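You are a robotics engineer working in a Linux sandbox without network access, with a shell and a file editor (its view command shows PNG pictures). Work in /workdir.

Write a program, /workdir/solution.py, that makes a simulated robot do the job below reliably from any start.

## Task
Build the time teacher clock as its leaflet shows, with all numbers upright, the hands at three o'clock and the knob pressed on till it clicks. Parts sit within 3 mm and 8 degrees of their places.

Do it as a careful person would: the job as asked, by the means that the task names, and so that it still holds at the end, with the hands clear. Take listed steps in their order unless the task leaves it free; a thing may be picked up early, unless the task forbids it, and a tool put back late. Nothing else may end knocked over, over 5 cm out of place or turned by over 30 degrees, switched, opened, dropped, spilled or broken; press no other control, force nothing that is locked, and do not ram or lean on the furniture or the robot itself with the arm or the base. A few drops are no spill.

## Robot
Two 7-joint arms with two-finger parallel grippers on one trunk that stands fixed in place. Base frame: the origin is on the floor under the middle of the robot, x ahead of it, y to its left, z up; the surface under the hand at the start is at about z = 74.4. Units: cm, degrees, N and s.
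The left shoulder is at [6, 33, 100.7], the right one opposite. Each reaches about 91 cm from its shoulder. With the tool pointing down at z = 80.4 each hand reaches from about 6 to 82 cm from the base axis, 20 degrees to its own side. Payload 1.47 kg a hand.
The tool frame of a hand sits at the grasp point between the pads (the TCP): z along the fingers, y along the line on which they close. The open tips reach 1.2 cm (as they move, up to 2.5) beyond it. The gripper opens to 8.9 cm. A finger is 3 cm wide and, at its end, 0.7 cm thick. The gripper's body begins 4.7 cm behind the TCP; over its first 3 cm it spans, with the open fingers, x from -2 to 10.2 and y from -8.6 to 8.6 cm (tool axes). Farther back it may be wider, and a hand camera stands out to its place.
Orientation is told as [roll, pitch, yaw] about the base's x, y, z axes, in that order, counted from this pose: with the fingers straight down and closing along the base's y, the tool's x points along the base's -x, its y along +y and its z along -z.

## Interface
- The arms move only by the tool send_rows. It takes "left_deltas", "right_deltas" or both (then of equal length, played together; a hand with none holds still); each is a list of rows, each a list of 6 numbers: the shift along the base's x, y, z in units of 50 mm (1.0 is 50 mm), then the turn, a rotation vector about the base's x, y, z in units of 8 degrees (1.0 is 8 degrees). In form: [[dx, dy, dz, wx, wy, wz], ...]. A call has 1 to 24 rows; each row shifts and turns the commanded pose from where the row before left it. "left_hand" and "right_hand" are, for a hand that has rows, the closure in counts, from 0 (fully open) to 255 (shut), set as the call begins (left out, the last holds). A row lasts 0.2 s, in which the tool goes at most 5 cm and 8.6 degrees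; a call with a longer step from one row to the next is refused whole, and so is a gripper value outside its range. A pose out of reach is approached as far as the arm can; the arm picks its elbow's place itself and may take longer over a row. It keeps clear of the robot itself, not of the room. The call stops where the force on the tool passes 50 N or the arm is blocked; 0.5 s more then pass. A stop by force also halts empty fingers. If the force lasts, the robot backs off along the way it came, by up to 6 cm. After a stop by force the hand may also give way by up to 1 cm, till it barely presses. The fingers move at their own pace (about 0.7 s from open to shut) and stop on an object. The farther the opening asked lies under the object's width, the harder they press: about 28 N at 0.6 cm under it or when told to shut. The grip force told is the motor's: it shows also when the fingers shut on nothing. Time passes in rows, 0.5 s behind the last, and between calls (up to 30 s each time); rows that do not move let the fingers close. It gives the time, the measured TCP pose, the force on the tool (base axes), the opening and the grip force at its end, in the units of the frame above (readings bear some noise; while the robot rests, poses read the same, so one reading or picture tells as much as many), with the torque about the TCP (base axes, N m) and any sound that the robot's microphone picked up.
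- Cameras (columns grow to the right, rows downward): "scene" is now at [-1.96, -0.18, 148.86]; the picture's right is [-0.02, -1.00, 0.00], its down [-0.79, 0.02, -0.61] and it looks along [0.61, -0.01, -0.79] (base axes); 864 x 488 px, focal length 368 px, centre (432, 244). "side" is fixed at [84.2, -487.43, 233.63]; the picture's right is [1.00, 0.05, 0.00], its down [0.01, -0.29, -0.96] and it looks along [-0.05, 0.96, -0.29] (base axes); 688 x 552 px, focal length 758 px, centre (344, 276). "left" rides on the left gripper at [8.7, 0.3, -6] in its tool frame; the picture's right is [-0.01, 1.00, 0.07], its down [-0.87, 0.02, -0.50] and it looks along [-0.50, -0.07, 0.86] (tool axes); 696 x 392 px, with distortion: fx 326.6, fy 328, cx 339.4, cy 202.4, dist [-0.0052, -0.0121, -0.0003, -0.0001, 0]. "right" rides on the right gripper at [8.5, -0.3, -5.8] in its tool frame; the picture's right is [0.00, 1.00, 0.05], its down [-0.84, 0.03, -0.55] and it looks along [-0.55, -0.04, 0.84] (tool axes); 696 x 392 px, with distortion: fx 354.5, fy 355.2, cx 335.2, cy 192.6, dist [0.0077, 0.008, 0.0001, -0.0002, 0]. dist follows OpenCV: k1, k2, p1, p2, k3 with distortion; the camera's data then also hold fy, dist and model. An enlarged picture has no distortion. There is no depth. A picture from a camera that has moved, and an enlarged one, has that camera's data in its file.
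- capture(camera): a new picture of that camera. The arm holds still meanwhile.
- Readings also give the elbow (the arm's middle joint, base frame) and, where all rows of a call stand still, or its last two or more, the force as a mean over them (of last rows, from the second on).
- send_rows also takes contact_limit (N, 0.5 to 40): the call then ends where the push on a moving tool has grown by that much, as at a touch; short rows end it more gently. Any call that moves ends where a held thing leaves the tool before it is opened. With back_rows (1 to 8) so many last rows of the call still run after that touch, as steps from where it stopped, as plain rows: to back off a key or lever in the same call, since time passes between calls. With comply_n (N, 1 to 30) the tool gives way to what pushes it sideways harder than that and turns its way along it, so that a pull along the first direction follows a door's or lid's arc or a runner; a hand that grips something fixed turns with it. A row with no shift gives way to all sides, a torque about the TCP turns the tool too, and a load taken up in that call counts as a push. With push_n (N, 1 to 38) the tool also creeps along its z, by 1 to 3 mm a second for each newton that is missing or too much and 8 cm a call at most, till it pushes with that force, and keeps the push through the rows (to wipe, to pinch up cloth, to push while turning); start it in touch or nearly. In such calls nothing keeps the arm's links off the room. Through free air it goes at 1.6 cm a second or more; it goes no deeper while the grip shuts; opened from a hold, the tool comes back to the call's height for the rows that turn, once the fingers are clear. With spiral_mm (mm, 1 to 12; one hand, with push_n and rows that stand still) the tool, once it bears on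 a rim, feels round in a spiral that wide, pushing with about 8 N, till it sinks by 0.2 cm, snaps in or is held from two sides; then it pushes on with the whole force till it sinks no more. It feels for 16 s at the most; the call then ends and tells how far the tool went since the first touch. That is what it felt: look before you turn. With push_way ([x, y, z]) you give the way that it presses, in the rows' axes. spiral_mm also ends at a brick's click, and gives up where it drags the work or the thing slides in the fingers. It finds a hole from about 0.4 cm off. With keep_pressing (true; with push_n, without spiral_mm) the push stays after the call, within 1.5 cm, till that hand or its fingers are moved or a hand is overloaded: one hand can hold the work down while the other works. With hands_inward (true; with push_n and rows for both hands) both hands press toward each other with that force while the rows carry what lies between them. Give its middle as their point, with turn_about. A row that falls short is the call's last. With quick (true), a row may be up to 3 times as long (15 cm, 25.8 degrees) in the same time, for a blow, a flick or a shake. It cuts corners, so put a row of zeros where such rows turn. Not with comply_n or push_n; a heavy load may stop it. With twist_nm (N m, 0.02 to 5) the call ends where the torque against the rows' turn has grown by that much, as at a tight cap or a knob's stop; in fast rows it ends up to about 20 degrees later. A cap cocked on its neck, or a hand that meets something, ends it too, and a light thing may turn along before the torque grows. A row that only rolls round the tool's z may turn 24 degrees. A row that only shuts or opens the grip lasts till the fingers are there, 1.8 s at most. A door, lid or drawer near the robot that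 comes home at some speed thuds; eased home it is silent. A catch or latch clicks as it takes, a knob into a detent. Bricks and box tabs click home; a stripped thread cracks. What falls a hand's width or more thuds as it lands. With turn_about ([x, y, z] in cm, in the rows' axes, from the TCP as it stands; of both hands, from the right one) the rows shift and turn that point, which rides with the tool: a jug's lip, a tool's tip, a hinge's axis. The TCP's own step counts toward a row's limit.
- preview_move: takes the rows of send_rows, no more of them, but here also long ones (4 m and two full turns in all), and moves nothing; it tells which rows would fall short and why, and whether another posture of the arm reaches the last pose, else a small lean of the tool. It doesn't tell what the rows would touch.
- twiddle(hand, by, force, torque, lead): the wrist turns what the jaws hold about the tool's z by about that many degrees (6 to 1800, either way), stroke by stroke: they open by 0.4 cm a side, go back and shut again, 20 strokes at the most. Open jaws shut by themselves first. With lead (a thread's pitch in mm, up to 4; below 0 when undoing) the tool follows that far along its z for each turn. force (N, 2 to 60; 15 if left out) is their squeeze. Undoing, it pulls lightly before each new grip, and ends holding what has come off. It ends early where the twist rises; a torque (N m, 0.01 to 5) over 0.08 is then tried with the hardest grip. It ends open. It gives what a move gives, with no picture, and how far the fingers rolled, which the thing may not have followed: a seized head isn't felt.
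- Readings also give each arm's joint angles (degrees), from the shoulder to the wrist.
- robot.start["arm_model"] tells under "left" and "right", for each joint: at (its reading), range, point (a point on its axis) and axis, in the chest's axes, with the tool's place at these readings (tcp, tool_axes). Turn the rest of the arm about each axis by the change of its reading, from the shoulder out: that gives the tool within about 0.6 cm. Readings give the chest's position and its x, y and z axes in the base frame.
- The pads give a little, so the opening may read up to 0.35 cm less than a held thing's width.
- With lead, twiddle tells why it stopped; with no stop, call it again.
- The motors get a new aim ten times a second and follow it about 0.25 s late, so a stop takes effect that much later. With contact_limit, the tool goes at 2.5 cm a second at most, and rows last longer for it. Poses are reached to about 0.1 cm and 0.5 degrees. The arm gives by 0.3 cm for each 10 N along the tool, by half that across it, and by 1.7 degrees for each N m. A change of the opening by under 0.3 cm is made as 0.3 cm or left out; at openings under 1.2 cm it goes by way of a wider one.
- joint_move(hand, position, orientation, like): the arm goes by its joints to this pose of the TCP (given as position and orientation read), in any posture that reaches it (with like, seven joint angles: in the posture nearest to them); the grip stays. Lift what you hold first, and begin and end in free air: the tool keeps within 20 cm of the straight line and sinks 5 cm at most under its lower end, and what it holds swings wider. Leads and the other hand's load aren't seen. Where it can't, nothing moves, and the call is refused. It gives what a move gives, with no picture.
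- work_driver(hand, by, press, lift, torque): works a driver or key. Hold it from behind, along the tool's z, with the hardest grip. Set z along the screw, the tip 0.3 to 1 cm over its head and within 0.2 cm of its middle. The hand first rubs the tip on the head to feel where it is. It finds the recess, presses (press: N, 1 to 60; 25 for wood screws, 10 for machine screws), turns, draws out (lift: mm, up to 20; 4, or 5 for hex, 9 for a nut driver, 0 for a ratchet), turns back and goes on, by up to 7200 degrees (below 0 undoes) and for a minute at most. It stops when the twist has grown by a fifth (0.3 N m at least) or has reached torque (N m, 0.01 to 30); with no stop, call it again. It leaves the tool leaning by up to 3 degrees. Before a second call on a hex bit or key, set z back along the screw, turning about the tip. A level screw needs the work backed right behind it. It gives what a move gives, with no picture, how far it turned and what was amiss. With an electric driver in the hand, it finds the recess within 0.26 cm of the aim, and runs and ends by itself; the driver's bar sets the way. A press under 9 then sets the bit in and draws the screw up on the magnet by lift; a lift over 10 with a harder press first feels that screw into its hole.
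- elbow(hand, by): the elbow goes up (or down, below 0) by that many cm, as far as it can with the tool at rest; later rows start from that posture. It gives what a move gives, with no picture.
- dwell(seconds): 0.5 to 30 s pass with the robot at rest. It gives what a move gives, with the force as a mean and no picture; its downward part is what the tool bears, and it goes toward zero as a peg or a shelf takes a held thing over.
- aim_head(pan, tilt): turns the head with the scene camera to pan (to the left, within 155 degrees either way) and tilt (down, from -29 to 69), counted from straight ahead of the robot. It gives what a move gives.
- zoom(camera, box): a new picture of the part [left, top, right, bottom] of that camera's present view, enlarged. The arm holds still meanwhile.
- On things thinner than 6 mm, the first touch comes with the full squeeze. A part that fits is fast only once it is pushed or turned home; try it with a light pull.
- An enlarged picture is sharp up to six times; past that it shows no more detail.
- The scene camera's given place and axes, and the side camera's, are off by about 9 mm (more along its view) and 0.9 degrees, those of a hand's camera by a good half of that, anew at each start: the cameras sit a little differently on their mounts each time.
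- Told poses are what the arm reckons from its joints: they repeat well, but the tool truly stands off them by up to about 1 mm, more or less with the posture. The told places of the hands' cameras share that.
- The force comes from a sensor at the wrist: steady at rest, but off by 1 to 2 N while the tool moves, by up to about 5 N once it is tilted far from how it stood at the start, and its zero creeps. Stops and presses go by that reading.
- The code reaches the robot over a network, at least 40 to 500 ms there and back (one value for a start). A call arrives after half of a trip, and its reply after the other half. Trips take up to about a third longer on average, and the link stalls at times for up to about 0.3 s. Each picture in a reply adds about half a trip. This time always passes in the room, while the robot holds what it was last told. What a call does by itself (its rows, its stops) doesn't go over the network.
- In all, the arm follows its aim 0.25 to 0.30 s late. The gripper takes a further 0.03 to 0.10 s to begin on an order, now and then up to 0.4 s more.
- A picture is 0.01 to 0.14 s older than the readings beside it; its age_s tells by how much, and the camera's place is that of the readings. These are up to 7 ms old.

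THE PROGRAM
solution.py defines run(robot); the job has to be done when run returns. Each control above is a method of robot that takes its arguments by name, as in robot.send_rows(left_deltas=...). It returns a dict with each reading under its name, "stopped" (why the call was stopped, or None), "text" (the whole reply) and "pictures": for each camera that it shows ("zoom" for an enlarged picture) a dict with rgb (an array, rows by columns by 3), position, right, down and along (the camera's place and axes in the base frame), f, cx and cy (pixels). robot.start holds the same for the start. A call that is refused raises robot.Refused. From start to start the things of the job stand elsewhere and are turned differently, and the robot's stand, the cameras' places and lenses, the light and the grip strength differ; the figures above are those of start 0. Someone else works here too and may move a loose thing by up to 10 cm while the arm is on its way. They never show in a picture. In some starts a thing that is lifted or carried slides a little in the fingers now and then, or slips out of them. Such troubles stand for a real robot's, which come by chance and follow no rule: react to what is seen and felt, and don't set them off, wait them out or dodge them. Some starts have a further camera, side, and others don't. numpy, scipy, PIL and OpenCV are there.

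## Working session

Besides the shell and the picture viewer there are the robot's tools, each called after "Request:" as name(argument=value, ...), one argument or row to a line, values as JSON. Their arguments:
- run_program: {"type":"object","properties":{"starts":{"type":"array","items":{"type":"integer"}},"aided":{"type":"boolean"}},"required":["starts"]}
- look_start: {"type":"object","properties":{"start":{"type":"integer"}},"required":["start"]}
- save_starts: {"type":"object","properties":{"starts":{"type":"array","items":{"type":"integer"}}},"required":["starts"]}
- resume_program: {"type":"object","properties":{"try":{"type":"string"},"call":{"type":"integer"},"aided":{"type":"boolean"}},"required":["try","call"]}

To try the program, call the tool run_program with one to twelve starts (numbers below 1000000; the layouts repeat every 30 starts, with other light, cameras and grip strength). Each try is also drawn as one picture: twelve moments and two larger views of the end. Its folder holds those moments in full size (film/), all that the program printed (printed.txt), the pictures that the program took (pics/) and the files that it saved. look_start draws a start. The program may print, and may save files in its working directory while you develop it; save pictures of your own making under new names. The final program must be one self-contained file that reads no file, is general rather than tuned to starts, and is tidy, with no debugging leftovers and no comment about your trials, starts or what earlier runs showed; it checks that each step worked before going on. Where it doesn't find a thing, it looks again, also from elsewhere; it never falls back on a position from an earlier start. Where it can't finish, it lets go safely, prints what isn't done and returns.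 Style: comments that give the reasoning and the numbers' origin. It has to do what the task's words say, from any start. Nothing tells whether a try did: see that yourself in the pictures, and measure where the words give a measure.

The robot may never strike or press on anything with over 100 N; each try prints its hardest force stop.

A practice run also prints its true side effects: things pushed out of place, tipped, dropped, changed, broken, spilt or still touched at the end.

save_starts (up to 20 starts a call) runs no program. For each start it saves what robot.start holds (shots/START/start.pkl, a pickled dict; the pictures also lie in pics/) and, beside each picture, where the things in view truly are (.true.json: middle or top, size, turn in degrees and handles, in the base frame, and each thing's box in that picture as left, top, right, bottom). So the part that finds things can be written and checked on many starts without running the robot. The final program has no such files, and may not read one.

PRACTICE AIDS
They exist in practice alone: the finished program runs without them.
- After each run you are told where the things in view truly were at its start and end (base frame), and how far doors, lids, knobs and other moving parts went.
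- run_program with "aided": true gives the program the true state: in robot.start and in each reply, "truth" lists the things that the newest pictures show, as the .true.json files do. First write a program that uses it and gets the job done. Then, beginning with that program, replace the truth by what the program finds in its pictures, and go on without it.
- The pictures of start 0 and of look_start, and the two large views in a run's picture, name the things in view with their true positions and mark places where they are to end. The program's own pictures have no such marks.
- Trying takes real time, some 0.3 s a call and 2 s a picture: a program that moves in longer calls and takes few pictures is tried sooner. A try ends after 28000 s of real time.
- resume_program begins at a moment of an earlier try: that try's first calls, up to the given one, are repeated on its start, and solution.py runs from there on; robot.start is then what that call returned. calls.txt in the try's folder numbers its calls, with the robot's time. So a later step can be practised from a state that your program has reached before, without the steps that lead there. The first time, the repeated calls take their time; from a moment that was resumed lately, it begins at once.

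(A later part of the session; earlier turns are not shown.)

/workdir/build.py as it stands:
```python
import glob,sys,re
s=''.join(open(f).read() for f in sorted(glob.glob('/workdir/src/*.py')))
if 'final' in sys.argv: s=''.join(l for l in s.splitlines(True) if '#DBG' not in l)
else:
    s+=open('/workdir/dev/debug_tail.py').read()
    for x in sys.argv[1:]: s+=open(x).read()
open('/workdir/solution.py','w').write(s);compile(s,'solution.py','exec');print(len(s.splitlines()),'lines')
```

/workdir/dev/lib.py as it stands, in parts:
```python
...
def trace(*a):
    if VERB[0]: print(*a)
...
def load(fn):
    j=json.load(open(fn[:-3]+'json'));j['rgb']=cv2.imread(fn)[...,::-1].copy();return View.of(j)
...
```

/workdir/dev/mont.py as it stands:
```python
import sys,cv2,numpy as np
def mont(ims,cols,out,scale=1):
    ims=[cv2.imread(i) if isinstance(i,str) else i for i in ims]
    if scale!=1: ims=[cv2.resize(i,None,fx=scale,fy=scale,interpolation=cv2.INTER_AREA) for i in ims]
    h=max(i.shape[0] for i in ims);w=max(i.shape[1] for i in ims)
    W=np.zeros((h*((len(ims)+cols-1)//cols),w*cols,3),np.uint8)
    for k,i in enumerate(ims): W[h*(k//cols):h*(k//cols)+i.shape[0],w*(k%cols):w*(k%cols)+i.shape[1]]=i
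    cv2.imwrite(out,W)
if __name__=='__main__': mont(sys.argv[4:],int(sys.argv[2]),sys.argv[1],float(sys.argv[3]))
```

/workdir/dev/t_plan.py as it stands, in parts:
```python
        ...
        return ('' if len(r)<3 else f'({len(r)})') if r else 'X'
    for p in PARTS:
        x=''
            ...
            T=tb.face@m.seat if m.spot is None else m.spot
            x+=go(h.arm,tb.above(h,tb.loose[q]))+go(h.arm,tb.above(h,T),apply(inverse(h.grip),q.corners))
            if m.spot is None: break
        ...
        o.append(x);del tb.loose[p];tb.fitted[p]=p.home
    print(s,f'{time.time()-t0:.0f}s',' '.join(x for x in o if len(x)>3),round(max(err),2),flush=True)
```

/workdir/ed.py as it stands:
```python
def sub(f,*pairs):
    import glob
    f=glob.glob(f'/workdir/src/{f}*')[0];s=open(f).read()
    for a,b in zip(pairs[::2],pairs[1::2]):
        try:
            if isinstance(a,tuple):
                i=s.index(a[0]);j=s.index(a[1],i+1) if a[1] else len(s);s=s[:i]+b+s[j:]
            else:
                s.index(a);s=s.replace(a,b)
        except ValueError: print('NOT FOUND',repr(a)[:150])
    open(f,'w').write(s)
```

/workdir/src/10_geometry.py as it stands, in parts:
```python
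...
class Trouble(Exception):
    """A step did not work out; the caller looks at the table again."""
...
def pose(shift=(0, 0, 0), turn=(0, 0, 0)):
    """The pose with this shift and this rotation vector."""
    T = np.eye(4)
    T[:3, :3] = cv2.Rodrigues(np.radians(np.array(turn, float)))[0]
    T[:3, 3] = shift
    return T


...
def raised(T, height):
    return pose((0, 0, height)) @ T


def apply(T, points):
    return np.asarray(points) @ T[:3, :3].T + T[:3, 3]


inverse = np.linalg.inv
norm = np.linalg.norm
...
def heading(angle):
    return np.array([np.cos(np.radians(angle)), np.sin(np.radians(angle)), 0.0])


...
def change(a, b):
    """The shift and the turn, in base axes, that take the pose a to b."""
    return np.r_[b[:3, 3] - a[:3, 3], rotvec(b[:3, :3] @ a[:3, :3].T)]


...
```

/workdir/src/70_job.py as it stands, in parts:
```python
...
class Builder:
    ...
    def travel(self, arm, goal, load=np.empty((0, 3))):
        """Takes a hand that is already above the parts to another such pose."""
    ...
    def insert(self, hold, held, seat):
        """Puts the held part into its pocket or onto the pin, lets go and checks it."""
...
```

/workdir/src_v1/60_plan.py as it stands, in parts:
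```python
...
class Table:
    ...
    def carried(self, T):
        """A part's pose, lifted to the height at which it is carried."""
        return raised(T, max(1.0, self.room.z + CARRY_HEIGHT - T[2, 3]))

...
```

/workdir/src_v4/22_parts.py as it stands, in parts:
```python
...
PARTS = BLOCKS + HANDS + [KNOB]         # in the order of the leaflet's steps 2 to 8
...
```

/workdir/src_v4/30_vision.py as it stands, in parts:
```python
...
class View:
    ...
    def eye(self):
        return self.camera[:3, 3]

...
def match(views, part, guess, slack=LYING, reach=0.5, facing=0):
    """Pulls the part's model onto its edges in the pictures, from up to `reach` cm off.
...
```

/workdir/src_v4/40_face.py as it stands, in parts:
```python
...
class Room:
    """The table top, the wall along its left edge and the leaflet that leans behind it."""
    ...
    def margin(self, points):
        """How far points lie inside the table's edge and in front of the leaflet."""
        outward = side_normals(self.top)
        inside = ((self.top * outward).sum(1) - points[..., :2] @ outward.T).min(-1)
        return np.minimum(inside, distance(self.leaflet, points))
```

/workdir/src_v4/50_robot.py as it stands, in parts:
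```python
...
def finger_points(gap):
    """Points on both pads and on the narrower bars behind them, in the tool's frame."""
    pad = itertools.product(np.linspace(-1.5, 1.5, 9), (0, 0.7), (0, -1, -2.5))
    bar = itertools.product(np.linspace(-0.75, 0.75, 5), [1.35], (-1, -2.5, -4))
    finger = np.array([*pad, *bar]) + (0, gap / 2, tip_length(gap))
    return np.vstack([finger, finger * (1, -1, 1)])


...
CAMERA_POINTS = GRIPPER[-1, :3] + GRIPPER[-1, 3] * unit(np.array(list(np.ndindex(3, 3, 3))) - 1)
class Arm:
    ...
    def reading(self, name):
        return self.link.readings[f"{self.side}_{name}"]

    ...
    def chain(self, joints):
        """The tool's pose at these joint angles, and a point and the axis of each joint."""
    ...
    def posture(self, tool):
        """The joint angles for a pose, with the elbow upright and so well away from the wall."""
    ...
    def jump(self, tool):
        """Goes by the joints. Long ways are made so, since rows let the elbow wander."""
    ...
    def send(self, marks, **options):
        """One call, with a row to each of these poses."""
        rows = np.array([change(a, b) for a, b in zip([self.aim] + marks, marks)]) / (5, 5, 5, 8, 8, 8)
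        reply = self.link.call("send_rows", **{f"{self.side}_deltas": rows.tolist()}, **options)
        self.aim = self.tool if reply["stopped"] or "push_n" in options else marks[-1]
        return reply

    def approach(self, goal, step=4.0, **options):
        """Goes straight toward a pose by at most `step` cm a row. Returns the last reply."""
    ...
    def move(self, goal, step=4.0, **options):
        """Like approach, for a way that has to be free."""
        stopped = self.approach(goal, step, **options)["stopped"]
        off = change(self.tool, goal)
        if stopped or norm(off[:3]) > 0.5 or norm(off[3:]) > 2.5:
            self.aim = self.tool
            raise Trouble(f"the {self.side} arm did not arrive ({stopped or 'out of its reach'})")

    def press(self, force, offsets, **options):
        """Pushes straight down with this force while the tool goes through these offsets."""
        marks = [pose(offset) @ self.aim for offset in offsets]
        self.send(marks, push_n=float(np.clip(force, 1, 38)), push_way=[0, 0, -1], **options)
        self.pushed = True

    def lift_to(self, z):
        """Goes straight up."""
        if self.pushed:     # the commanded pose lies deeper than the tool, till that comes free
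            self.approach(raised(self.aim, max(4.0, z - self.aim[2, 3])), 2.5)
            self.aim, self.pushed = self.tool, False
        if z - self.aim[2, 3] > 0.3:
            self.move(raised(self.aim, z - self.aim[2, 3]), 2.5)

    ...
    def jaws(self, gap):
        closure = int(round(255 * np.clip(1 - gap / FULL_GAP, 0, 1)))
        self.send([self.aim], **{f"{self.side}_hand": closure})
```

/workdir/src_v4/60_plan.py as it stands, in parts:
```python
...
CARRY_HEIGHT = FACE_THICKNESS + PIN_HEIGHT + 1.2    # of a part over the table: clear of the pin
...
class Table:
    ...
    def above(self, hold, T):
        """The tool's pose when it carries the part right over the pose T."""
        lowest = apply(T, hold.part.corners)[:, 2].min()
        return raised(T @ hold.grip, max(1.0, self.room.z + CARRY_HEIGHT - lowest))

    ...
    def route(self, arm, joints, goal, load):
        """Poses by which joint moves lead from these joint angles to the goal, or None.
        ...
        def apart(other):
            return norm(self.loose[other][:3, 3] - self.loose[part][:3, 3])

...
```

```bash
cd /workdir; python3 dev/sum.py '021_start30' | head -20;  python3 dev/sum.py '021_start32' | head -20; grep -n -A32 "^number 6 block" runs/021_start30/trace.txt | head -50 | cut -c1-260
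```

```text
== 021_start30
#127 4: confirm 4 .79 [-.03 -.03 -3.77]
#154 6: TROUBLE the right arm did not arrive (stopped in row 3 (right hand): the held thing left the tool; the commanded pose is now the measured one)
#170 6: survey 6 [35.9 17.9 74.5] -163 .41
#186 6: examine 6 [34.1 18.5 76.5] .48 (([35.83, 17.88, 74.49]), 1, -161)
#202 6: face 10 [.22 .04 .01 .25]
#202 6: examine 6 [35.3 16.3 76.5] .47 (([35.79, 18.07, 74.48]), 4, -163)
#219 6: examine 6 [70. -36. 75.5] .4 (([73.7 , -46.92, 76.72]), 177, -152)
#235 6: examine 6 [73.7 -46.9 75.6] .49 (([73.72, -46.91, 76.63]), 179, 148)
#235 6: plan right lean 57 cost .36 [53. -48.] ('RESCUE', '6', 94)
#241 6: look .5 [-.02 -.02 .21]
#247 6: TROUBLE the right arm was stopped (right hand): the held thing left the tool; the commanded pose is now the measured one
#248 , 0.0, -39.9] q [5 -26 0 100 0 106 -136] el [-2 -34 129] F [1.0, -0.5, 0.4] gap 1.22 0.0 ['heard: thud, thud']
#263 6: survey 6 [35.9 17.9 74.5] -163 .41
#279 6: face 13 [.14 .12 .01 .29]
#279 6: examine 6 [35.3 16.3 76.5] .46 (([35.79, 18.08, 74.48]), 4, -164)
#295 6: examine 6 [34.1 18.5 76.5] .48 (([35.86, 17.85, 74.49]), 2, -163)
#312 6: examine 6 [70. -54. 75.5] .13 (([60.79, -44.61, 75.88]), 104, -17)
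#328 6: examine 6 [52. -54. 75.5] .08 (([57.79, -42.41, 75.49]), 107, 18)
#344 6: examine 6 [70. -36. 75.5] .14 (([61.86, -43.58, 75.86]), 87, -93)
== 021_start32
#125 3: sunk [-.03 -.13 .62 .08 .06 -.16] .1
#126 3: rubbed [-.01 -.11 .59 .14 -.03 -.06] [-.7, 3.3, 5.2]
#127 3: rubbed [-.05 -.22 -.02 .05 -.08 -.16] [1.0, 1.5, 3.3]
#162 5: sunk [-.03 -.18 .62 -.15 .02 .04] .5
#163 5: rubbed [-.02 -.18 .6 -.11 -.2 .04] [.3, 1.8, 5.4]
#164 5: rubbed [-.1 -.17 -.02 .19 -.1 -.06] [-.1, 1.5, 4.8]
#182 6: sunk [.01 -.05 .38 .08 -.2 -.03] -.4
#183 6: rubbed [.02 -. .38 -.02 -.2 .07] [-2.1, -1.7, 6.2]
#230 8: TROUBLE the left arm was stopped (left hand): the held thing left the tool; the commanded pose is now the measured one
#231 .1, 0.0, 39.9] q [4 -26 0 100 0 106 -136] el [-2 34 129] F [0.2, -0.3, 0.2] gap 2.28 0.1 ['heard: thud, thud']
#247 8: survey 8 [87.9 5.4 73.5] 97 .32
#263 8: examine 8 [55.3 -.5 75.5] .14 (([55.76, -.64, 75.03]), 14, 89)
#280 8: examine 8 [58.1 4.1 75.5] .14 (([56.86, 3.55, 76.14]), 143, 61)
#296 8: examine 8 [34. . 74.5] .14 (([36.93, -.03, 76.37]), 96, -155)
#312 8: examine 8 [52. . 74.5] .15 (([56.73, 5.02, 75.23]), 78, 2)
#329 8: face 10 [.1 .03 -.01 -.15]
#329 8: examine 8 [34. -18. 74.5] .15 (([43.46, -9.69, 74.75]), 99, 9)
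#346 8: examine 8 [34. 18. 74.5] .14 (([37.44, 9.06, 74.51]), 86, 154)
#363 8: examine 8 [52. -18. 74.5] .17 (([48.88, -8.7 , 75.8]), 162, -177)
228:number 6 block
229-  plan right lean 15 cost 1.05  
230-      # 146 join l 0 {} t 218.9 [36.04, 31.03, 121.66] [0.1, -0.1, 40.1] q [   4  -26    0  100    0  106 -136] el [ -2  34 129] F [-0.3, 0.0, 0.3] gap 3.02 0.1 
231-      # 147 join r 0 {} t 221.4 [78.2, -38.5, 84.76] [-0.1, 15.0, -123.9] q [ -8  56   0  54  16  64 -71] el [ 33 -37 113] F [0.8, -0.3, -0.8] gap 2.99 0.0 
232-      # 148 send r 1 {'right_hand': 142} t 222.4 [78.3, -38.52, 84.85] [-0.1, 15.0, -123.8] q [ -8  56  -1  54  16  64 -71] el [ 33 -37 113] F [0.2, -0.3, 0.0] gap 3.92 0.1 
233-      # 149 dwell 
234-      # 150 zoom right
235-  look 0.89 [ 0.09 -0.02 -0.37]
236-      # 151 send r 1 {} t 224.6 [78.34, -38.56, 81.91] [-0.2, 14.9, -124.4] q [ -8  58   0  55  16  61 -71] el [ 33 -37 112] F [0.4, 0.0, -0.9] gap 3.92 0.0 
237-      # 152 send r 1 {'contact_limit': 5} t 226.6 [78.4, -38.6, 78.47] [-0.1, 15.0, -124.3] q [ -8  61   0  56  16  57 -72] el [ 34 -37 110] F [0.5, -0.1, 0.5] gap 3.92 0.1 
238-      # 153 send r 1 {'right_hand': 194} t 228.2 [78.39, -38.6, 78.47] [-0.1, 15.0, -124.3] q [ -8  61   0  56  16  57 -72] el [ 34 -37 110] F [0.5, 0.0, 0.0] gap 2.95 27.0 
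239-  grip 2.95 2.94 27.0
240-      # 154 send r 3 {} t 229.6 [78.38, -38.55, 84.89] [0.1, 15.0, -124.3] q [ -8  56   0  54  15  64 -70] el [ 33 -37 113] F [0.4, -0.3, 0.1] gap 2.16 0.1 ['stopped in row 3 (right hand): the held thing left the tool; the commanded pose is now the measure
241-TROUBLE the right arm did not arrive (stopped in row 3 (right hand): the held thing left the tool; the commanded pose is now the measured one) 
242-      # 155 join r 0 {} t 232.1 [35.95, -31.01, 121.77] [-0.1, 0.0, -40.1] q [   4  -26    0  100    0  106 -136] el [ -2 -34 129] F [0.2, -0.3, 0.1] gap 2.16 0.1 
243-      # 156 capture scene
244-      # 157 zoom scene
245-  face 60 [ 0.01  0.03  0.01 -0.19]
246-  confirm number 1 block 0.78 [-0.01 -0.04 -0.52]
247-  confirm number 2 block 0.79 [-0.02 -0.07 -0.01]
248-  confirm number 3 block 0.84 [-0.03 -0.06  0.31]
249-  confirm number 4 block 0.81 [-0.05 -0.   -0.53]
250-  confirm number 5 block 0.8 [-0.01 -0.03  0.1 ]
251-      # 158 capture scene
252-      # 159 zoom scene
253-      # 160 zoom scene
254-      # 161 zoom scene
255-      # 162 zoom scene
256-      # 163 zoom scene
257-      # 164 zoom scene
258-      # 165 zoom scene
259-      # 166 zoom scene
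260-      # 167 zoom scene
--
347:number 6 block
348-  plan right lean 57 cost 0.36 [ 53. -48.] ('RESCUE', 'number 6 block', 94)
349-      # 236 join r 0 {} t 368.8 [71.53, -44.43, 86.79] [30.8, -2.4, 172.5] q [  1  51  -2  62 -30  76  16] el [ 32 -33 115] F [0.7, 0.3, -0.1] gap 5.98 0.1 
350-      # 237 join r 0 {} t 370.6 [72.29, -45.73, 86.73] [35.7, 28.3, 140.1] q [  4  54  -3  61 -42  78  66] el [ 33 -31 114] F [0.9, -0.1, 0.3] gap 5.98 0.2 
351-      # 238 join r 0 {} t 372.4 [73.76, -45.94, 83.76] [0.1, 57.0, 89.9] q [  8  60  -4  61 -55  76 118] el [ 34 -30 111] F [1.2, -0.1, 0.2] gap 5.98 0.0 
352-      # 239 send r 1 {'right_hand': 140} t 373.5 [73.74, -46.07, 83.75] [0.2, 57.0, 90.0] q [  7  60  -4  61 -55  76 118] el [ 34 -30 111] F [1.0, -0.5, 0.1] gap 3.96 0.1 
353-      # 240 dwell 
354-      # 241 zoom right
355-  look 0.5 [-0.02 -0.02  0.21]
356-      # 242 send r 1 {} t 375.7 [73.67, -46.11, 80.79] [0.3, 57.0, 90.6] q [  8  62  -4  61 -56  74 120] el [ 34 -30 110] F [0.4, -0.3, 0.2] gap 3.96 0.1 
357-      # 243 send r 1 {'contact_limit': 5} t 377.8 [73.65, -46.11, 77.31] [0.2, 57.0, 90.5] q [  8  66  -5  59 -56  73 122] el [ 35 -30 108] F [0.8, -0.4, 0.1] gap 3.96 0.0 
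358-      # 244 send r 1 {'right_hand': 220} t 378.8 [73.66, -46.11, 77.34] [0.1, 57.0, 90.5] q [  8  66  -5  59 -56  73 122] el [ 35 -30 108] F [1.1, 0.0, 0.4] gap 2.92 27.8 
359-  grip 2.92 3.01 27.8
360-      # 245 send r 3 {} t 380.2 [73.63, -46.15, 83.75] [0.2, 57.0, 90.6] q [  8  59  -5  63 -55  75 118] el [ 34 -30 111] F [0.8, -0.5, 0.4] gap 2.92 27.9 
361-      # 246 join r 0 {} t 381.7 [67.43, -49.92, 85.63] [30.2, 36.3, 116.0] q [ -1  51   1  66 -44  83  88] el [ 32 -33 115] F [0.9, -0.1, 0.3] gap 2.92 28.1 
362-      # 247 join r 0 {} t 383.4 [61.62, -51.07, 85.32] [35.0, 8.5, 126.3] q [ -6  46  -2  72 -28  86  58] el [ 31 -35 117] F [0.7, -0.2, 0.1] gap 1.22 0.0 ['stopped (right hand): the held thing left the tool; the commanded pose is now the measured one']
```

```bash
cd /workdir; grep -n -A26 "^number 8 block" runs/021_start32/trace.txt | head -40 | cut -c1-260
```

```text
332:number 8 block
333-  plan left lean 0 cost 0.77  
334-      # 221 join r 0 {} t 328.8 [35.99, -31.09, 121.84] [0.0, -0.1, -40.1] q [   4  -26    0  100    0  106 -136] el [ -2 -34 129] F [-0.1, -0.3, 0.0] gap 3.0 0.1 
335-      # 222 join l 0 {} t 333.5 [67.76, 33.96, 83.45] [0.0, 0.1, -115.0] q [-1 36  0 88  0 55 64] el [ 28  33 121] F [-0.2, 0.0, -0.2] gap 3.04 0.1 
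336-      # 223 send l 1 {'left_hand': 139} t 334.6 [67.77, 33.96, 83.46] [0.0, 0.1, -115.0] q [-1 36  0 88  0 55 64] el [ 28  33 121] F [-0.1, 0.0, -0.1] gap 4.03 0.0 
337-      # 224 dwell 
338-      # 225 zoom left
339-  look 0.89 [ 0.01  0.02 -1.18]
340-      # 226 send l 1 {} t 336.8 [67.9, 34.06, 80.55] [-0.3, -0.1, -116.8] q [-1 39  0 88  0 53 62] el [ 29  33 120] F [-0.2, 0.0, -0.3] gap 4.03 0.1 
341-      # 227 send l 1 {'contact_limit': 5} t 338.9 [67.87, 34.01, 77.06] [-0.3, -0.1, -116.7] q [-1 42  0 89  0 49 62] el [ 30  33 119] F [0.0, 0.3, -0.1] gap 4.03 0.1 
342-      # 228 send l 1 {'left_hand': 191} t 340.5 [67.82, 34.04, 77.12] [0.1, 0.1, -116.8] q [-1 42  0 90  0 48 62] el [ 30  33 119] F [0.2, 0.0, -0.1] gap 3.04 24.5 
343-  grip 3.04 3.05 24.5
344-      # 229 send l 3 {} t 341.9 [67.84, 34.03, 83.45] [0.1, 0.1, -116.7] q [-1 36  0 88  0 55 62] el [ 28  33 121] F [-0.1, -0.2, -0.2] gap 3.04 24.3 
345-      # 230 join l 0 {} t 345.9 [42.69, -0.08, 83.6] [0.0, 0.0, 25.5] q [  41   15    1  122    0   44 -112] el [ 15  25 128] F [-0.7, 0.7, -0.9] gap 2.28 0.2 ['stopped (left hand): the held thing left the tool; the commanded pose is now the measured one']
346-TROUBLE the left arm was stopped (left hand): the held thing left the tool; the commanded pose is now the measured one 
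347-      # 231 join l 0 {} t 348.8 [36.01, 30.93, 121.7] [0.1, 0.0, 39.9] q [   4  -26    0  100    0  106 -136] el [ -2  34 129] F [0.2, -0.3, 0.2] gap 2.28 0.1 ['heard: thud, thud']
348-      # 232 capture scene
349-      # 233 zoom scene
350-      # 234 zoom scene
351-  face 60 [-0.05  0.04  0.01  0.06]
352-  confirm number 1 block 0.73 [-0.01 -0.02  0.2 ]
353-  confirm number 2 block 0.83 [-0.02  0.06  0.31]
354-  confirm number 3 block 0.87 [-0.06 -0.06  1.43]
355-  confirm number 4 block 0.75 [0.04 0.03 0.53]
356-  confirm number 5 block 0.82 [-0.02 -0.09  0.77]
357-  confirm number 6 block 0.77 [ 0.04  0.03 -1.3 ]
358-  confirm number 7 block 0.87 [0.03 0.05 0.11]
--
909:number 8 block
910-TROUBLE the number 8 block has not come to its place 
911-      # 722 join l 0 {} t 1118.2 [35.96, 31.0, 121.68] [0.0, -0.1, 40.0] q [   6  -26   -1  100    0  106 -136] el [ -2  34 129] F [-0.2, 0.0, -0.1] gap 5.97 0.0 
912-      # 723 capture scene
913-      # 724 zoom scene
914-      # 725 zoom scene
915-  face 60 [-0.14 -0.01  0.03 -0.17]
916-  confirm number 1 block 0.73 [-0.01 -0.01  0.53]
917-  confirm number 2 block 0.83 [-0.01  0.06  0.34]
918-  confirm number 3 block 0.86 [-0.05 -0.06  1.61]
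919-  confirm number 4 block 0.73 [0.04 0.03 0.48]
920-  confirm number 5 block 0.83 [-0.02 -0.09  0.86]
```

```bash
cd /workdir; cat dev/lib.py | head -60; ls runs/021_start32/pics | head -5; ls runs/021_start32/pics | grep -n scene | head; grep -h "left the tool" -B3 runs/0*/trace.txt | grep -v TROUBLE | grep "left the tool" | cut -c1-150; grep -c "^  plan" runs/01[789]*/trace.txt runs/021*/trace.txt | tr '\n' ' '
```

```text
import glob,pickle,json,sys,time
sys.path.insert(0,'/workdir/dev')
from mont import mont
def trace(*a):
    if VERB[0]: print(*a)
VERB=[0]
def keep(*a,**k): pass
for f in sorted(glob.glob('/workdir/src/[1-8]*.py')): exec(compile(open(f).read(),f,'exec'))
np.set_printoptions(suppress=True,linewidth=200,precision=3)
TN=[f'number {n} block' for n in 'one two three four five six seven eight nine ten eleven twelve'.split()]+['short clock hand','long clock hand','centre knob']
BYN=dict(zip(TN,PARTS))
def true_pose(t):
    T=pose(t['centre'][:2]+[t['foot_top_z'][0]],(0,0,t['yaw']))
    if 'hand' in t['name']: T=T@pose((0,1.2-t['size'][1]/2,0))
    if 'face' in t['name']: T=raised(T,2)
    return T
def truth(s):
    d={}
    for f in glob.glob(f'/workdir/shots/{s}/pics/*.true.json'):
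        for t in json.load(open(f))['things']: d[t['name']]=t
    return d
def load(fn):
    j=json.load(open(fn[:-3]+'json'));j['rgb']=cv2.imread(fn)[...,::-1].copy();return View.of(j)
def draw(v,part,T,size=260):
    w=v.around(apply(T,part.middle),part.radius+.5,1000);k=size/max(w.size)
    im=cv2.resize(w.rgb,None,fx=k,fy=k,interpolation=cv2.INTER_LINEAR)[...,::-1].clip(0,255).astype(np.uint8).copy()
    E=np.vstack([s.silhouette(apply(inverse(T),v.eye)) for s in part.solids]+[part.mark_edges])
    for u in (w.project(apply(T,E[:,0]))+.5)*k-.5: cv2.circle(im,tuple(np.round(u).astype(int).tolist()),0,(0,255,0))
    return im
def kept(run):
    d=glob.glob(f'/workdir/runs/{run}')[0];K,M,H,T=pickle.load(open(d+'/kept.pkl','rb'))
    side={int(l.split()[1]):l.split()[3] for l in open(d+'/trace.txt') if l.startswith('      #') and l.split()[2]=='zoom'}
    for k in K:
        fn=dict(zip(sorted(side),sorted(glob.glob(d+'/pics/*_zoom.png'),key=lambda f:int(os.path.basename(f).split('_')[0])))).get(k['call'],'');k['file']=fn
        if not os.path.exists(fn): k['view']=None;continue
        v=load(fn);v.camera=k['camera'];k['side']=side[k['call']];v.rgb=v.rgb*M.get(k['side'],H)[1];k['view']=v;k['part']=PARTS[k['part']]
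    return [k for k in K if k['view'] is not None]
import os
def surveys(run):
    """stitched table views of a run, with its Table"""
    d=glob.glob(f'/workdir/runs/{run}')[0];K,M,H,T=pickle.load(open(d+'/kept.pkl','rb'))
    files=sorted(glob.glob(d+'/pics/*_zoom.png')+glob.glob(d+'/pics/*_scene.png'),key=lambda f:int(os.path.basename(f).split('_')[0]))
    room=Room.__new__(Room);room.__dict__=T[0]
    for i,f in enumerate(files):
        if 'scene' in f and len(files)>i+5 and all('zoom' in g and load(g).eye[2]>140 for g in files[i+1:i+6]):
            it=iter(files[i+1:])
            class L:
                def zoom(s,*a): return load(next(it))
            h=Head(L());h.mount,h.gains=H;w=load(f);w=View(w.rgb*h.gains,w.focal,w.centre,w.camera@h.mount)
            yield h.study(w,at_height(room.top,room.z)),Table(room,T[1])
000_left.json
000_left.png
000_right.json
000_right.png
000_scene.json
5:000_scene.json
6:000_scene.png
7:005_scene.json
8:005_scene.png
37:055_scene.json
38:055_scene.png
43:058_scene.json
44:058_scene.png
207:1270_scene.json
208:1270_scene.png
      # 81 send l 3 {} t 111.8 [68.61, 30.4, 84.19] [0.1, -0.1, -70.2] q [  3  38  -1  85   0  57 112] el [ 28  32 121] F [0.1, -0.3, 0.3] gap 1.88 0.
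      # 117 join r 0 {} t 168.8 [64.47, -34.14, 84.48] [-0.1, 0.1, -102.3] q [ -2  29   1  98   0  53 -79] el [ 25 -33 124] F [0.2, 0.1, 0.6] gap 1.6 
      # 159 send l 3 {} t 262.7 [60.51, 29.73, 83.27] [0.3, 0.2, -173.7] q [  4  24   0 109   0  47   9] el [ 22  32 125] F [0.0, 0.5, -0.3] gap 1.64 
      # 142 send r 14 {'contact_limit': 6} t 193.2 [70.61, -0.52, 81.13] [0.3, 7.4, -172.7] q [28 57 -2 58 -2 58 21] el [ 30 -20 112] F [-0.2, 0.1, 0.
      # 171 join r 0 {} t 303.5 [60.48, -4.58, 84.61] [0.7, -0.5, -17.9] q [  28   34   -1   90    1   55 -135] el [ 24 -23 122] F [-0.5, 0.9, 1.0] ga
      # 386 send r 3 {} t 578.7 [65.31, -30.27, 84.28] [0.0, 29.9, -164.2] q [  1  21   4 123  35   8 -45] el [ 21 -32 126] F [0.6, -0.3, -0.2] gap 1.
      # 162 join l 0 {} t 235.7 [52.45, 3.98, 83.99] [0.0, 0.2, -92.5] q [ 34  23  -2 108   1  49 119] el [ 20  24 126] F [-0.9, 0.0, -0.9] gap 2.16 0
      # 253 join r 0 {} t 362.8 [61.62, 10.89, 84.35] [0.2, 7.6, -175.4] q [41 52 -2 62 -3 60 36] el [ 26 -16 115] F [-3.1, 1.1, -0.4] gap 1.33 0.1 ['
      # 123 send r 1 {'contact_limit': 6} t 186.8 [55.94, -9.49, 80.99] [0.0, -0.1, -90.7] q [ 24  27   2 108  -1  45 -63] el [ 22 -26 124] F [-0.1, -
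      # 234 join l 0 {} t 362.5 [47.36, 12.68, 84.81] [0.3, 0.2, 78.0] q [ 22   8   4 128   0  44 -76] el [ 14  29 129] F [-0.4, -0.3, 0.3] gap 1.25 0
      # 322 join r 0 {} t 448.0 [69.85, -14.62, 86.73] [-8.7, 23.4, -130.6] q [ 10  35   0  89  30  46 -60] el [ 27 -29 122] F [0.6, -0.1, -0.1] gap 2
      # 366 join r 0 {} t 628.3 [71.16, -18.21, 84.35] [1.1, 30.9, 156.1] q [ 18  34  -2  99 -41  30  74] el [ 26 -27 122] F [-0.2, 0.6, -0.3] gap 1.5
      # 340 join r 0 {} t 482.1 [69.39, -26.52, 84.41] [-0.1, 8.4, -110.2] q [  1  37   3  86   7  53 -70] el [ 28 -32 121] F [-0.9, 0.6, -0.5] gap 1.
      # 109 send l 2 {'contact_limit': 6} t 187.3 [73.94, -3.97, 79.75] [-0.2, 22.0, -170.6] q [ 33  65  -2  50 -17  50  51] el [ 30  18 108] F [0.0, 
      # 501 join l 0 {} t 883.6 [53.76, 17.0, 85.76] [0.2, 8.1, 59.8] q [  14   16    2  116    9   51 -110] el [ 18  30 128] F [-0.8, -0.1, -0.1] gap
      # 70 send l 3 {} t 80.4 [42.63, -5.59, 84.8] [-0.2, 0.0, -8.3] q [  42   20    4  112   -2   48 -141] el [ 17  23 126] F [0.0, 0.6, -0.3] gap 2.
      # 372 join r 0 {} t 514.5 [69.63, -24.5, 84.29] [0.1, 8.3, -108.5] q [  2  38   4  85   6  54 -70] el [ 28 -32 120] F [-0.6, 0.5, 0.7] gap 1.55 
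      # 154 send r 3 {} t 229.6 [78.38, -38.55, 84.89] [0.1, 15.0, -124.3] q [ -8  56   0  54  15  64 -70] el [ 33 -37 113] F [0.4, -0.3, 0.1] gap 2.1
      # 247 join r 0 {} t 383.4 [61.62, -51.07, 85.32] [35.0, 8.5, 126.3] q [ -6  46  -2  72 -28  86  58] el [ 31 -35 117] F [0.7, -0.2, 0.1] gap 1.22
      # 230 join l 0 {} t 345.9 [42.69, -0.08, 83.6] [0.0, 0.0, 25.5] q [  41   15    1  122    0   44 -112] el [ 15  25 128] F [-0.7, 0.7, -0.9] gap 
      # 66 send l 3 {} t 98.8 [38.11, -18.33, 83.81] [-0.2, 7.5, -18.0] q [  58   38   -2   84    6   64 -145] el [ 18  14 121] F [0.0, 0.1, -0.2] gap
      # 193 join l 0 {} t 328.0 [59.3, 1.73, 84.78] [0.1, 0.2, -76.0] q [ 31  35  -1  88   0  57 134] el [ 24  22 122] F [-0.2, 0.0, 0.2] gap 2.16 0.1
      # 456 send r 3 {} t 839.9 [65.58, -30.29, 84.18] [0.1, 15.1, -151.9] q [  2  24  -1 111  13  32 -37] el [ 23 -32 125] F [1.2, 0.0, -0.1] gap 1.4
runs/017_start0/trace.txt:17 runs/017_start15/trace.txt:16 runs/017_start2/trace.txt:18 runs/017_start8/trace.txt:19 runs/018_start1/trace.txt:15 runs/018_start10/trace.txt:17 runs/018_start11/trace.txt:21 runs/018_start12/trace.txt:17 runs/018_start13/trace.txt:18 runs/018_start3/trace.txt:29 runs/018_start4/trace.txt:16 runs/018_start5/trace.txt:16 runs/018_start7/trace.txt:16 runs/018_start9/trace.txt:16 runs/019_start11/trace.txt:15 runs/019_start14/trace.txt:16 runs/019_start16/trace.txt:16 runs/019_start17/trace.txt:16 runs/019_start18/trace.txt:17 runs/019_start19/trace.txt:21 runs/019_start3/trace.txt:22 runs/019_start6/trace.txt:16 runs/021_start19/trace.txt:19 runs/021_start30/trace.txt:7 runs/021_start31/trace.txt:15 runs/021_start32/trace.txt:9 runs/021_start33/trace.txt:18 runs/021_start34/trace.txt:15 runs/021_start35/trace.txt:18 runs/021_start36/trace.txt:15 runs/021_start37/trace.txt:16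 runs/021_start38/trace.txt:21 
```

View /workdir/runs/021_start32/film.png

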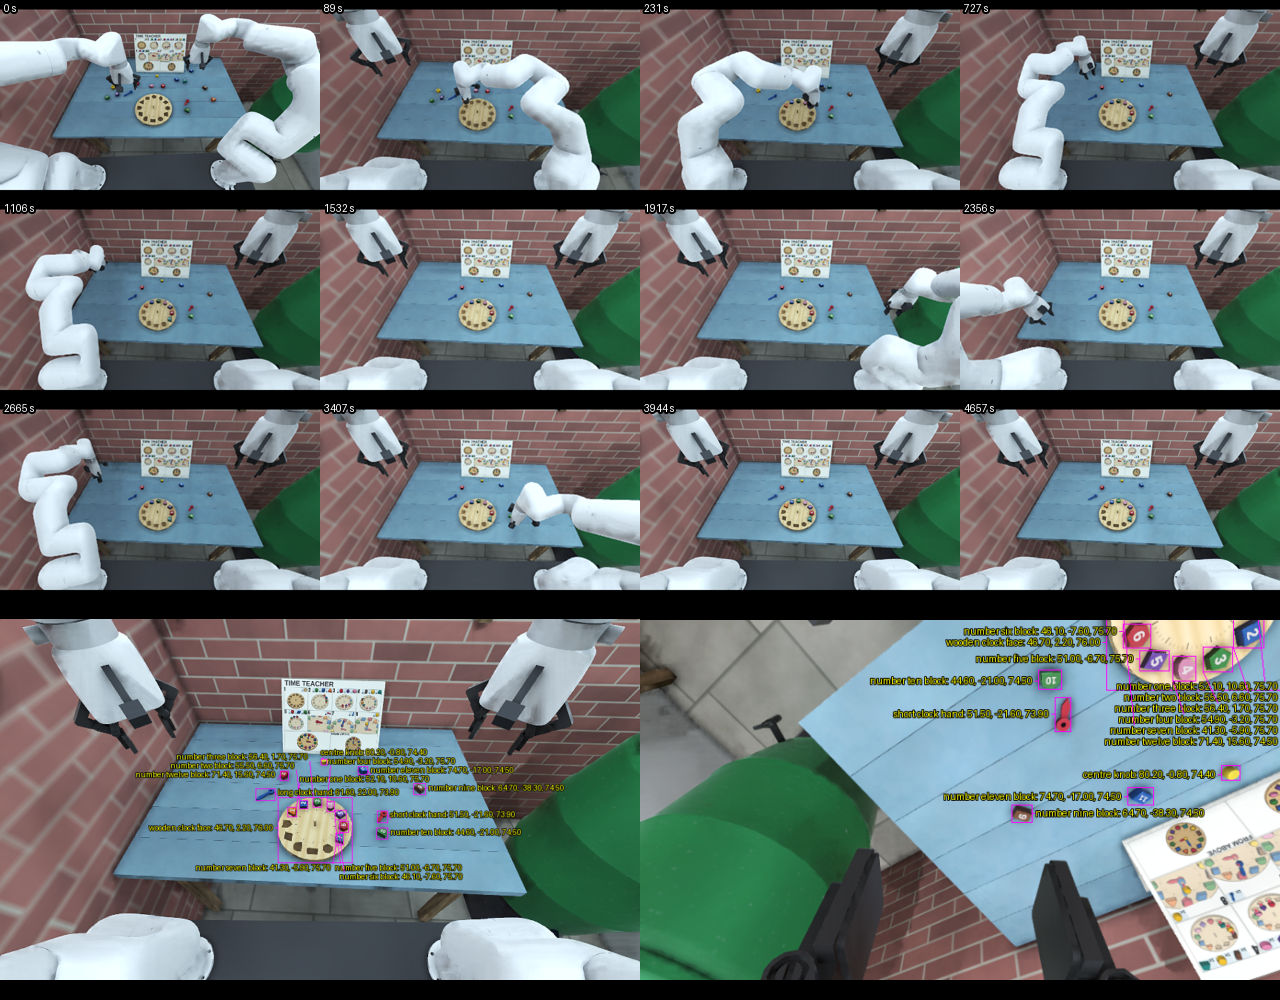

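```bash
cd /workdir; cat > dev/drops.py <<'EOF'
import glob,re,sys,numpy as np
from lib import *
for f in sorted(sum([glob.glob(f'/workdir/runs/{a}/trace.txt') for a in sys.argv[1:]],[])):
    L=open(f).read().split('\n');cur=''
    try:
        T=pickle.load(open(f[:-9]+'kept.pkl','rb'))[3];R=Room.__new__(Room);R.__dict__=T[0]
    except Exception: continue
    prev=None
    for i,l in enumerate(L):
        if re.match('number|short|long|centre',l): cur=l.strip()
        m=re.search(r' t ([\d.]+) (\[.*?\])',l) if l.startswith('      #') else None
        if m:
            p=np.array(eval(m[2]));t=float(m[1])
            if 'left the tool' in l:
                end=None
                for k in L[i:]:
                    a=re.match(r' survey '+cur+r' \[(.*?)\] (\S+) (\S+)',k)
                    if a and float(a[3])>.6: end=(np.array(a[1].split(),float),0)
                    a=re.match(r'  examine '+cur+r' \[.*?\] (\S+) \(array\((\[.*?\])\), (\d+)',k)
                    if a and float(a[1])>.36: end=(np.array(eval(a[2])),int(a[3]))
                    if k.startswith('  plan'): break
                print(f.split('/')[3],cur[:9],l.split()[2],'from',prev[0][:2].round(),'at',p[:2].round(),'dt',round(t-prev[1],1),'r_face',round(norm(p[:2]-T[1][:2,3])),'edge',round(R.margin(np.r_[p[:2],R.z])),'->',end and ((end[0]-p)[:2].round(),round(norm((end[0]-p)[:2])),'tilt',end[1]))
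            prev=(p,t)
EOF
cd dev; python3 drops.py '01[3-9]*' '021*'
```

```text
014_start0 number 2  send from [69. 30.] at [69. 30.] dt 1.3 r_face 40 edge 21 -> None
015_start0 number 4  join from [ 64. -34.] at [ 64. -34.] dt 1.3 r_face 26 edge 16 -> None
015_start2 number 5  send from [61. 30.] at [61. 30.] dt 1.5 r_face 32 edge 25 -> (array([ 0., -0.]), 0, 'tilt', 0)
017_start0 number 3  send from [71. -1.] at [71. -1.] dt 0.5 r_face 10 edge 13 -> None
017_start2 number 6  join from [68. -5.] at [60. -5.] dt 1.7 r_face 15 edge 23 -> (array([4., 2.]), 4, 'tilt', 90)
017_start8 short han send from [ 65. -30.] at [ 65. -30.] dt 1.2 r_face 43 edge 18 -> (array([1., 0.]), 1, 'tilt', 0)
018_start10 number 6  join from [70. 19.] at [52.  4.] dt 2.4 r_face 9 edge 23 -> (array([1., 1.]), 1, 'tilt', 1)
018_start10 number 9  join from [ 55. -31.] at [62. 11.] dt 2.6 r_face 7 edge 15 -> (array([ 1., -3.]), 3, 'tilt', 1)
018_start12 number 4  send from [ 56. -10.] at [56. -9.] dt 3.3 r_face 10 edge 22 -> (array([ 1., -0.]), 1, 'tilt', 0)
018_start12 number 9  join from [38. 16.] at [47. 13.] dt 2.3 r_face 19 edge 27 -> (array([-1.,  0.]), 1, 'tilt', 0)
018_start13 number 12 join from [ 72. -10.] at [ 70. -15.] dt 1.8 r_face 26 edge 15 -> (array([-15.,  -3.]), 15, 'tilt', 0)
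018_start3 number 11 join from [ 70. -21.] at [ 71. -18.] dt 1.7 r_face 22 edge 13 -> (array([-1., -0.]), 1, 'tilt', 0)
019_start19 centre kn join from [ 65. -40.] at [ 69. -27.] dt 2.2 r_face 31 edge 15 -> (array([7., 8.]), 10, 'tilt', 16)
019_start3 number 1  send from [74. -4.] at [74. -4.] dt 4.3 r_face 9 edge 11 -> (array([ 2., -0.]), 2, 'tilt', 0)
019_start3 number 10 join from [41. 21.] at [54. 17.] dt 2.1 r_face 20 edge 26 -> (array([ 9., 10.]), 13, 'tilt', 88)
021_start19 number 1  send from [43. -6.] at [43. -6.] dt 1.1 r_face 26 edge 18 -> (array([0., 0.]), 0, 'tilt', 0)
021_start19 centre kn join from [ 65. -40.] at [ 70. -24.] dt 2.4 r_face 29 edge 14 -> (array([-14.,  11.]), 18, 'tilt', 32)
021_start30 number 6  send from [ 78. -39.] at [ 78. -39.] dt 1.4 r_face 34 edge 6 -> (array([-5., -8.]), 10, 'tilt', 179)
021_start30 number 6  join from [ 67. -50.] at [ 62. -51.] dt 1.7 r_face 42 edge 19 -> (array([-26.,  69.]), 74, 'tilt', 1)
021_start32 number 8  join from [68. 34.] at [43. -0.] dt 4.0 r_face 5 edge 17 -> None
021_start35 number 1  send from [ 38. -18.] at [ 38. -18.] dt 1.4 r_face 39 edge 18 -> (array([ 2., -1.]), 3, 'tilt', 90)
021_start38 number 6  join from [51. 37.] at [59.  2.] dt 3.1 r_face 10 edge 24 -> (array([1., 0.]), 1, 'tilt', 25)
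021_start38 short han send from [ 66. -30.] at [ 66. -30.] dt 1.6 r_face 34 edge 18 -> (array([ 0., -1.]), 1, 'tilt', 0)
```

```bash
cd /workdir; cat > /tmp/e.py <<'EOF'
from ed import sub
sub('60',
'''        cost = pinch.cost + (lean / 25 if lean > 0 else -lean / 12)
''','''        # A part that slips out of leaning pads tumbles, so any lean at all has its cost.
        cost = pinch.cost + max(lean / 25, -lean / 12) + 0.4 * (lean != 0)
''',
'''    def room_to_spare(''','''    def carried(self, tool, load):
        """This pose, at the height at which a load is carried there.

        That is about 1 cm over the pin, the seated blocks or the loose ones, also if the face has
        been pushed by 10 cm. From higher up, a part that slips out could bounce off the table.
        """
        points = apply(tool, np.vstack([finger_points(4), CAMERA_POINTS, load]))
        away = norm(points[:, :2] - self.face[:2, 3], axis=1)
        heights = np.interp(away, (10.5, 13, 22, 24), (CARRY_HEIGHT, 4.4, 4.4, 3.2))
        return raised(tool, (self.room.z + heights - points[:, 2]).max())

    def room_to_spare(''',
('''        """Poses by which joint moves lead''','''        ends = '''),
'''        """Poses that lead from these joint angles to the goal, or None.

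        The joints turn evenly, so the tool swings in an arc. Where that comes near the room, or
        takes a load toward the table's edge, the hand first draws back toward the robot. With a
        load, poses all along the arcs are given. Without, only their ends are, and an arc that
        sags or soars is split in the middle.
        """
''',
'''        hanging = np.vstack([finger_points(4), load])
''','',
('''            path, ahead, first = [], out[1]''','''        return None'''),
'''            path, ahead, first = [], out[1] + back[1] + [goal], joints
            for _ in range(15):
                last = arm.posture(ahead[0])
                swing = np.array([arm.chain(q)[0] for q in np.linspace(first, last, 21)])
                lows = np.array([apply(T, finger_points(4))[:, 2].min() for T in swing])
                floor = min(lows[0], lows[-1], self.room.z + CARRY_HEIGHT + 1)
                if len(load):
                    swing = np.array([self.carried(T, load) for T in swing])
                    inside = self.room.margin(swing[:, :3, 3])
                    if inside.min() < min(8, inside[0], inside[-1]) - 1:
                        break
                elif lows.min() < floor - 0.3 or lows.max() > max(lows[0], lows[-1]) + 3:
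                    ahead.insert(0, raised(swing[10], (lows[0] + lows[-1]) / 2 + 0.7 - lows[10]))
                    continue
                if min(self.room_to_spare(arm, T, load) for T in swing) < least:
                    break
                path += [*swing[1:-1], ahead.pop(0)] if len(load) else [ahead.pop(0)]
                if not ahead:
                    return path
                first = last
''',
'''                drawn = pose(by * heading(way)) @ T
''','''                drawn = pose(by * heading(way)) @ T
                drawn = self.carried(drawn, load) if len(load) else drawn
''',
'''                 + np.maximum(abs(span - 52) - 16, 0) / 4)
''','''                 + np.maximum(abs(span - 52) - 16, 0) / 4
                 + np.maximum(20 - self.room.margin(spots), 0) / 20)
''')
sub('50',
('''    def move(self, goal''','''    def press('''),
'''    def move(self, goal, step=4.0, **options):
        """Like approach, for a way that has to be free."""
        self.check_arrival(self.approach(goal, step, **options), 0.5)

    def check_arrival(self, reply, tolerance):
        shift, turn = apart(self.tool, self.aim)
        if reply["stopped"] or shift > tolerance or turn > 5 * tolerance:
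            self.aim = self.tool
            raise Trouble(f"the {self.side} arm was {reply['stopped'] or 'at the end of its reach'}")

    def glide(self, path):
        """Goes through these poses at about 6 cm a second, too slowly to fling what it holds."""
        marks = [self.aim]
        for T in path:
            if T is path[-1] or (apart(marks[-1], T) > (0.9, 4)).any():
                marks += between(marks[-1], T, 1.5)
        for first in range(1, len(marks), 12):
            self.check_arrival(self.send(marks[first:first + 12]), 1.0)
            if abs(self.joints - self.posture(self.aim))[2] > 6:    # the elbow has wandered
                self.jump(self.aim)

''',
'''    def look(self):''','''    @property
    def joints(self):
        return np.array(self.reading("joint angles"))

    def look(self):''')
sub('10','''def between(''','''def apart(a, b):
    """How far apart two poses are, in cm and in degrees."""
    return norm(change(a, b).reshape(2, 3), axis=1)


def between(''',
'''# A picture that lacks''','''class Lost(Trouble):
    """A part has not been found anywhere on the table."""


# A picture that lacks''')
sub('60','def apart(other)','def away(other)','if apart(p) < p.radius + 6), key=apart)','if away(p) < p.radius + 6), key=away)')
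sub('70',
'np.array(arm.reading("joint angles")), goal','arm.joints, goal',
'''        for tool in path:
            arm.jump(tool)
''','''        if len(load):
            return arm.glide(path)
        for tool in path:
            arm.jump(tool)
''',
'shift, turn = norm(change(expected, T).reshape(2, 3), axis=1)','shift, turn = apart(expected, T)',
'''        missed = apply(inverse(arm.tool), tool[:3, 3])
        arm.lift_to(table.above(hold, T)[2, 3])
        return pose(missed * (1, 0, 1)) @ inverse(hold.grip)
''','''        if not hold.exact:
            arm.jaws(arm.gap - 0.8)
        held = pose(apply(inverse(arm.tool), tool[:3, 3]) * (1, 0, 1)) @ inverse(hold.grip)
        arm.lift_to(table.carried(tool, apply(held, part.corners))[2, 3])
        return held
''',
'''        self.travel(arm, table.above(hold, spot), apply(held, hold.part.corners))
''','''        load = apply(held, hold.part.corners)
        self.travel(arm, table.carried(tool, load), load)
''',
'''        table = self.table
        for _ in range(8):
''','''        table = self.table
        if part not in table.loose:
            raise Lost(f"the {part.name} is nowhere to be seen")
        for _ in range(8):
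''',
'''            setbacks[stage] += 1
''','''            setbacks[stage] += 3 if isinstance(trouble, Lost) else 1    # a search is thorough
''')
EOF
PYTHONPATH=. python3 /tmp/e.py; python3 build.py
cat > /tmp/e2.py <<'EOF'
s=open('/workdir/dev/t_plan.py').read()
i=s.index("    def go(");j=s.index("    for p in PARTS")
s=s[:i]+'''    dev=[0];drift=[0];rows=[0];el=[0]
    def go(a,T,load=E):
        q=a.posture(at[a]);r=tb.route(a,q,T,load);T0=at[a];at[a]=T
        if not r: return 'X'
        if not len(load):
            for x in r: err.append(norm(change(a.chain(a.posture(x))[0],x)))
            return '' if len(r)<3 else f'({len(r)})'
        marks=[T0]
        for x in r:
            if x is r[-1] or (apart(marks[-1],x)>(.9,4)).any(): marks+=between(marks[-1],x,1.5)
        rows.append(len(marks))
        for f in range(1,len(marks),12):
            for x in marks[f:f+12]:
                for _ in range(4):
                    A,P,X=a.chain(q);J=np.c_[np.radians(np.cross(X,A[:3,3]-P)),X].T
                    q=q+J.T@np.linalg.solve(J@J.T+1e-4*np.eye(6),change(A,x))
            err.append(norm(change(a.chain(q)[0],x)))
            q1=a.posture(x);drift.append(abs(q-q1)[2]);el.append(norm(a.chain(q)[1][3]-a.chain(q1)[1][3]))
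            if drift[-1]>6: dev.append(change(x,a.chain((q+q1)/2)[0])[2]);q=q1
        return '' if len(r)<21 else f'[{len(r)//20}]'
'''+s[j:]
s=s.replace("x+=go(h.arm,tb.above(h,tb.loose[q]))+go(h.arm,tb.above(h,T),apply(inverse(h.grip),q.corners))",
"ld=apply(inverse(h.grip),q.corners);x+=go(h.arm,tb.above(h,tb.loose[q]));at[h.arm]=tb.carried(at[h.arm],ld);x+=go(h.arm,tb.above(h,T) if m.spot is None else tb.carried(T@h.grip,ld),ld);at[h.arm]=tb.above(h,T)")
s=s.replace("round(max(err),2),","round(max(err),2),'lean0',sum(x[1]=='0' or x[1:3]=='-0' for x in o),'drift',round(max(drift)),round(max(el),1),'dz',round(min(dev),2),round(max(dev),2),'jumps',len(dev),'rows',sum(rows),")
open('/workdir/dev/t_plan.py','w').write(s)
EOF
python3 /tmp/e2.py; cd dev; (python3 t_plan.py 0 > /tmp/tp0.txt 2>&1 &); python3 t_plan.py 2 > /tmp/tp2.txt 2>&1; sleep 10; cat /tmp/tp0.txt /tmp/tp2.txt | cut -c1-220
```

```text
2016 lines
0 3s r0(3) 0.01 lean0 11 drift 15 2.9 dz -0.29 0 jumps 27 rows 518
2 3s r37[2]>l0 0.02 lean0 13 drift 21 4.5 dz -0.61 0 jumps 33 rows 552
3 3s r0>l8 r0>r22 0.02 lean0 10 drift 15 3.9 dz -0.44 0 jumps 24 rows 557
5 3s r0>l0 0.0 lean0 11 drift 15 3.0 dz -0.26 0 jumps 23 rows 494
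6 3s  0.02 lean0 14 drift 14 2.9 dz -0.22 0 jumps 29 rows 545
7 3s l0[2] 0.02 lean0 13 drift 15 2.8 dz -0.26 0 jumps 31 rows 516
8 4s l45R(4)>l0 l22>l8 0.02 lean0 6 drift 24 5.1 dz -0.87 0 jumps 28 rows 590
9 3s l15>r0 0.0 lean0 10 drift 17 2.9 dz -0.34 0 jumps 32 rows 501
11 3s l0[2] r15[2] 0.02 lean0 8 drift 19 4.1 dz -0.54 0 jumps 30 rows 533
15 3s l8[2] r30(3)[2] 0.01 lean0 12 drift 19 3.9 dz -0.39 0 jumps 29 rows 555
16 3s  0.01 lean0 14 drift 17 3.4 dz -0.27 0.05 jumps 30 rows 548
19 3s  0.01 lean0 9 drift 18 3.6 dz -0.33 0 jumps 24 rows 535
0 3s r15(3) 0.02 lean0 9 drift 23 4.1 dz -0.63 0 jumps 30 rows 514
2 2s r22[2] 0.01 lean0 13 drift 15 3.2 dz -0.25 0 jumps 28 rows 524
3 2s  0.02 lean0 8 drift 16 3.2 dz -0.24 0 jumps 26 rows 486
5 3s r0>l8 l0(3) 0.0 lean0 11 drift 16 3.3 dz -0.3 0 jumps 33 rows 478
6 3s  0.02 lean0 13 drift 18 3.7 dz -0.46 0 jumps 28 rows 509
7 3s l0[2] l0[2] 0.02 lean0 13 drift 14 3.0 dz -0.22 0 jumps 25 rows 544
8 3s l0>r30 r15>l0 r-15 l45(3) 0.01 lean0 7 drift 30 5.5 dz -1.3 0 jumps 35 rows 598
9 2s r0(3) 0.01 lean0 10 drift 19 3.7 dz -0.4 0 jumps 25 rows 433
11 3s l0[2] r15>r8 0.02 lean0 9 drift 17 3.2 dz -0.4 0 jumps 30 rows 530
15 4s r30R>r0 l15[2] r0[2] 0.02 lean0 13 drift 28 6.8 dz -1.33 0 jumps 35 rows 567
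16 3s  0.01 lean0 14 drift 16 2.8 dz -0.2 0.04 jumps 28 rows 556
19 3s r0>l0 0.02 lean0 10 drift 16 3.3 dz -0.29 0 jumps 26 rows 528
```

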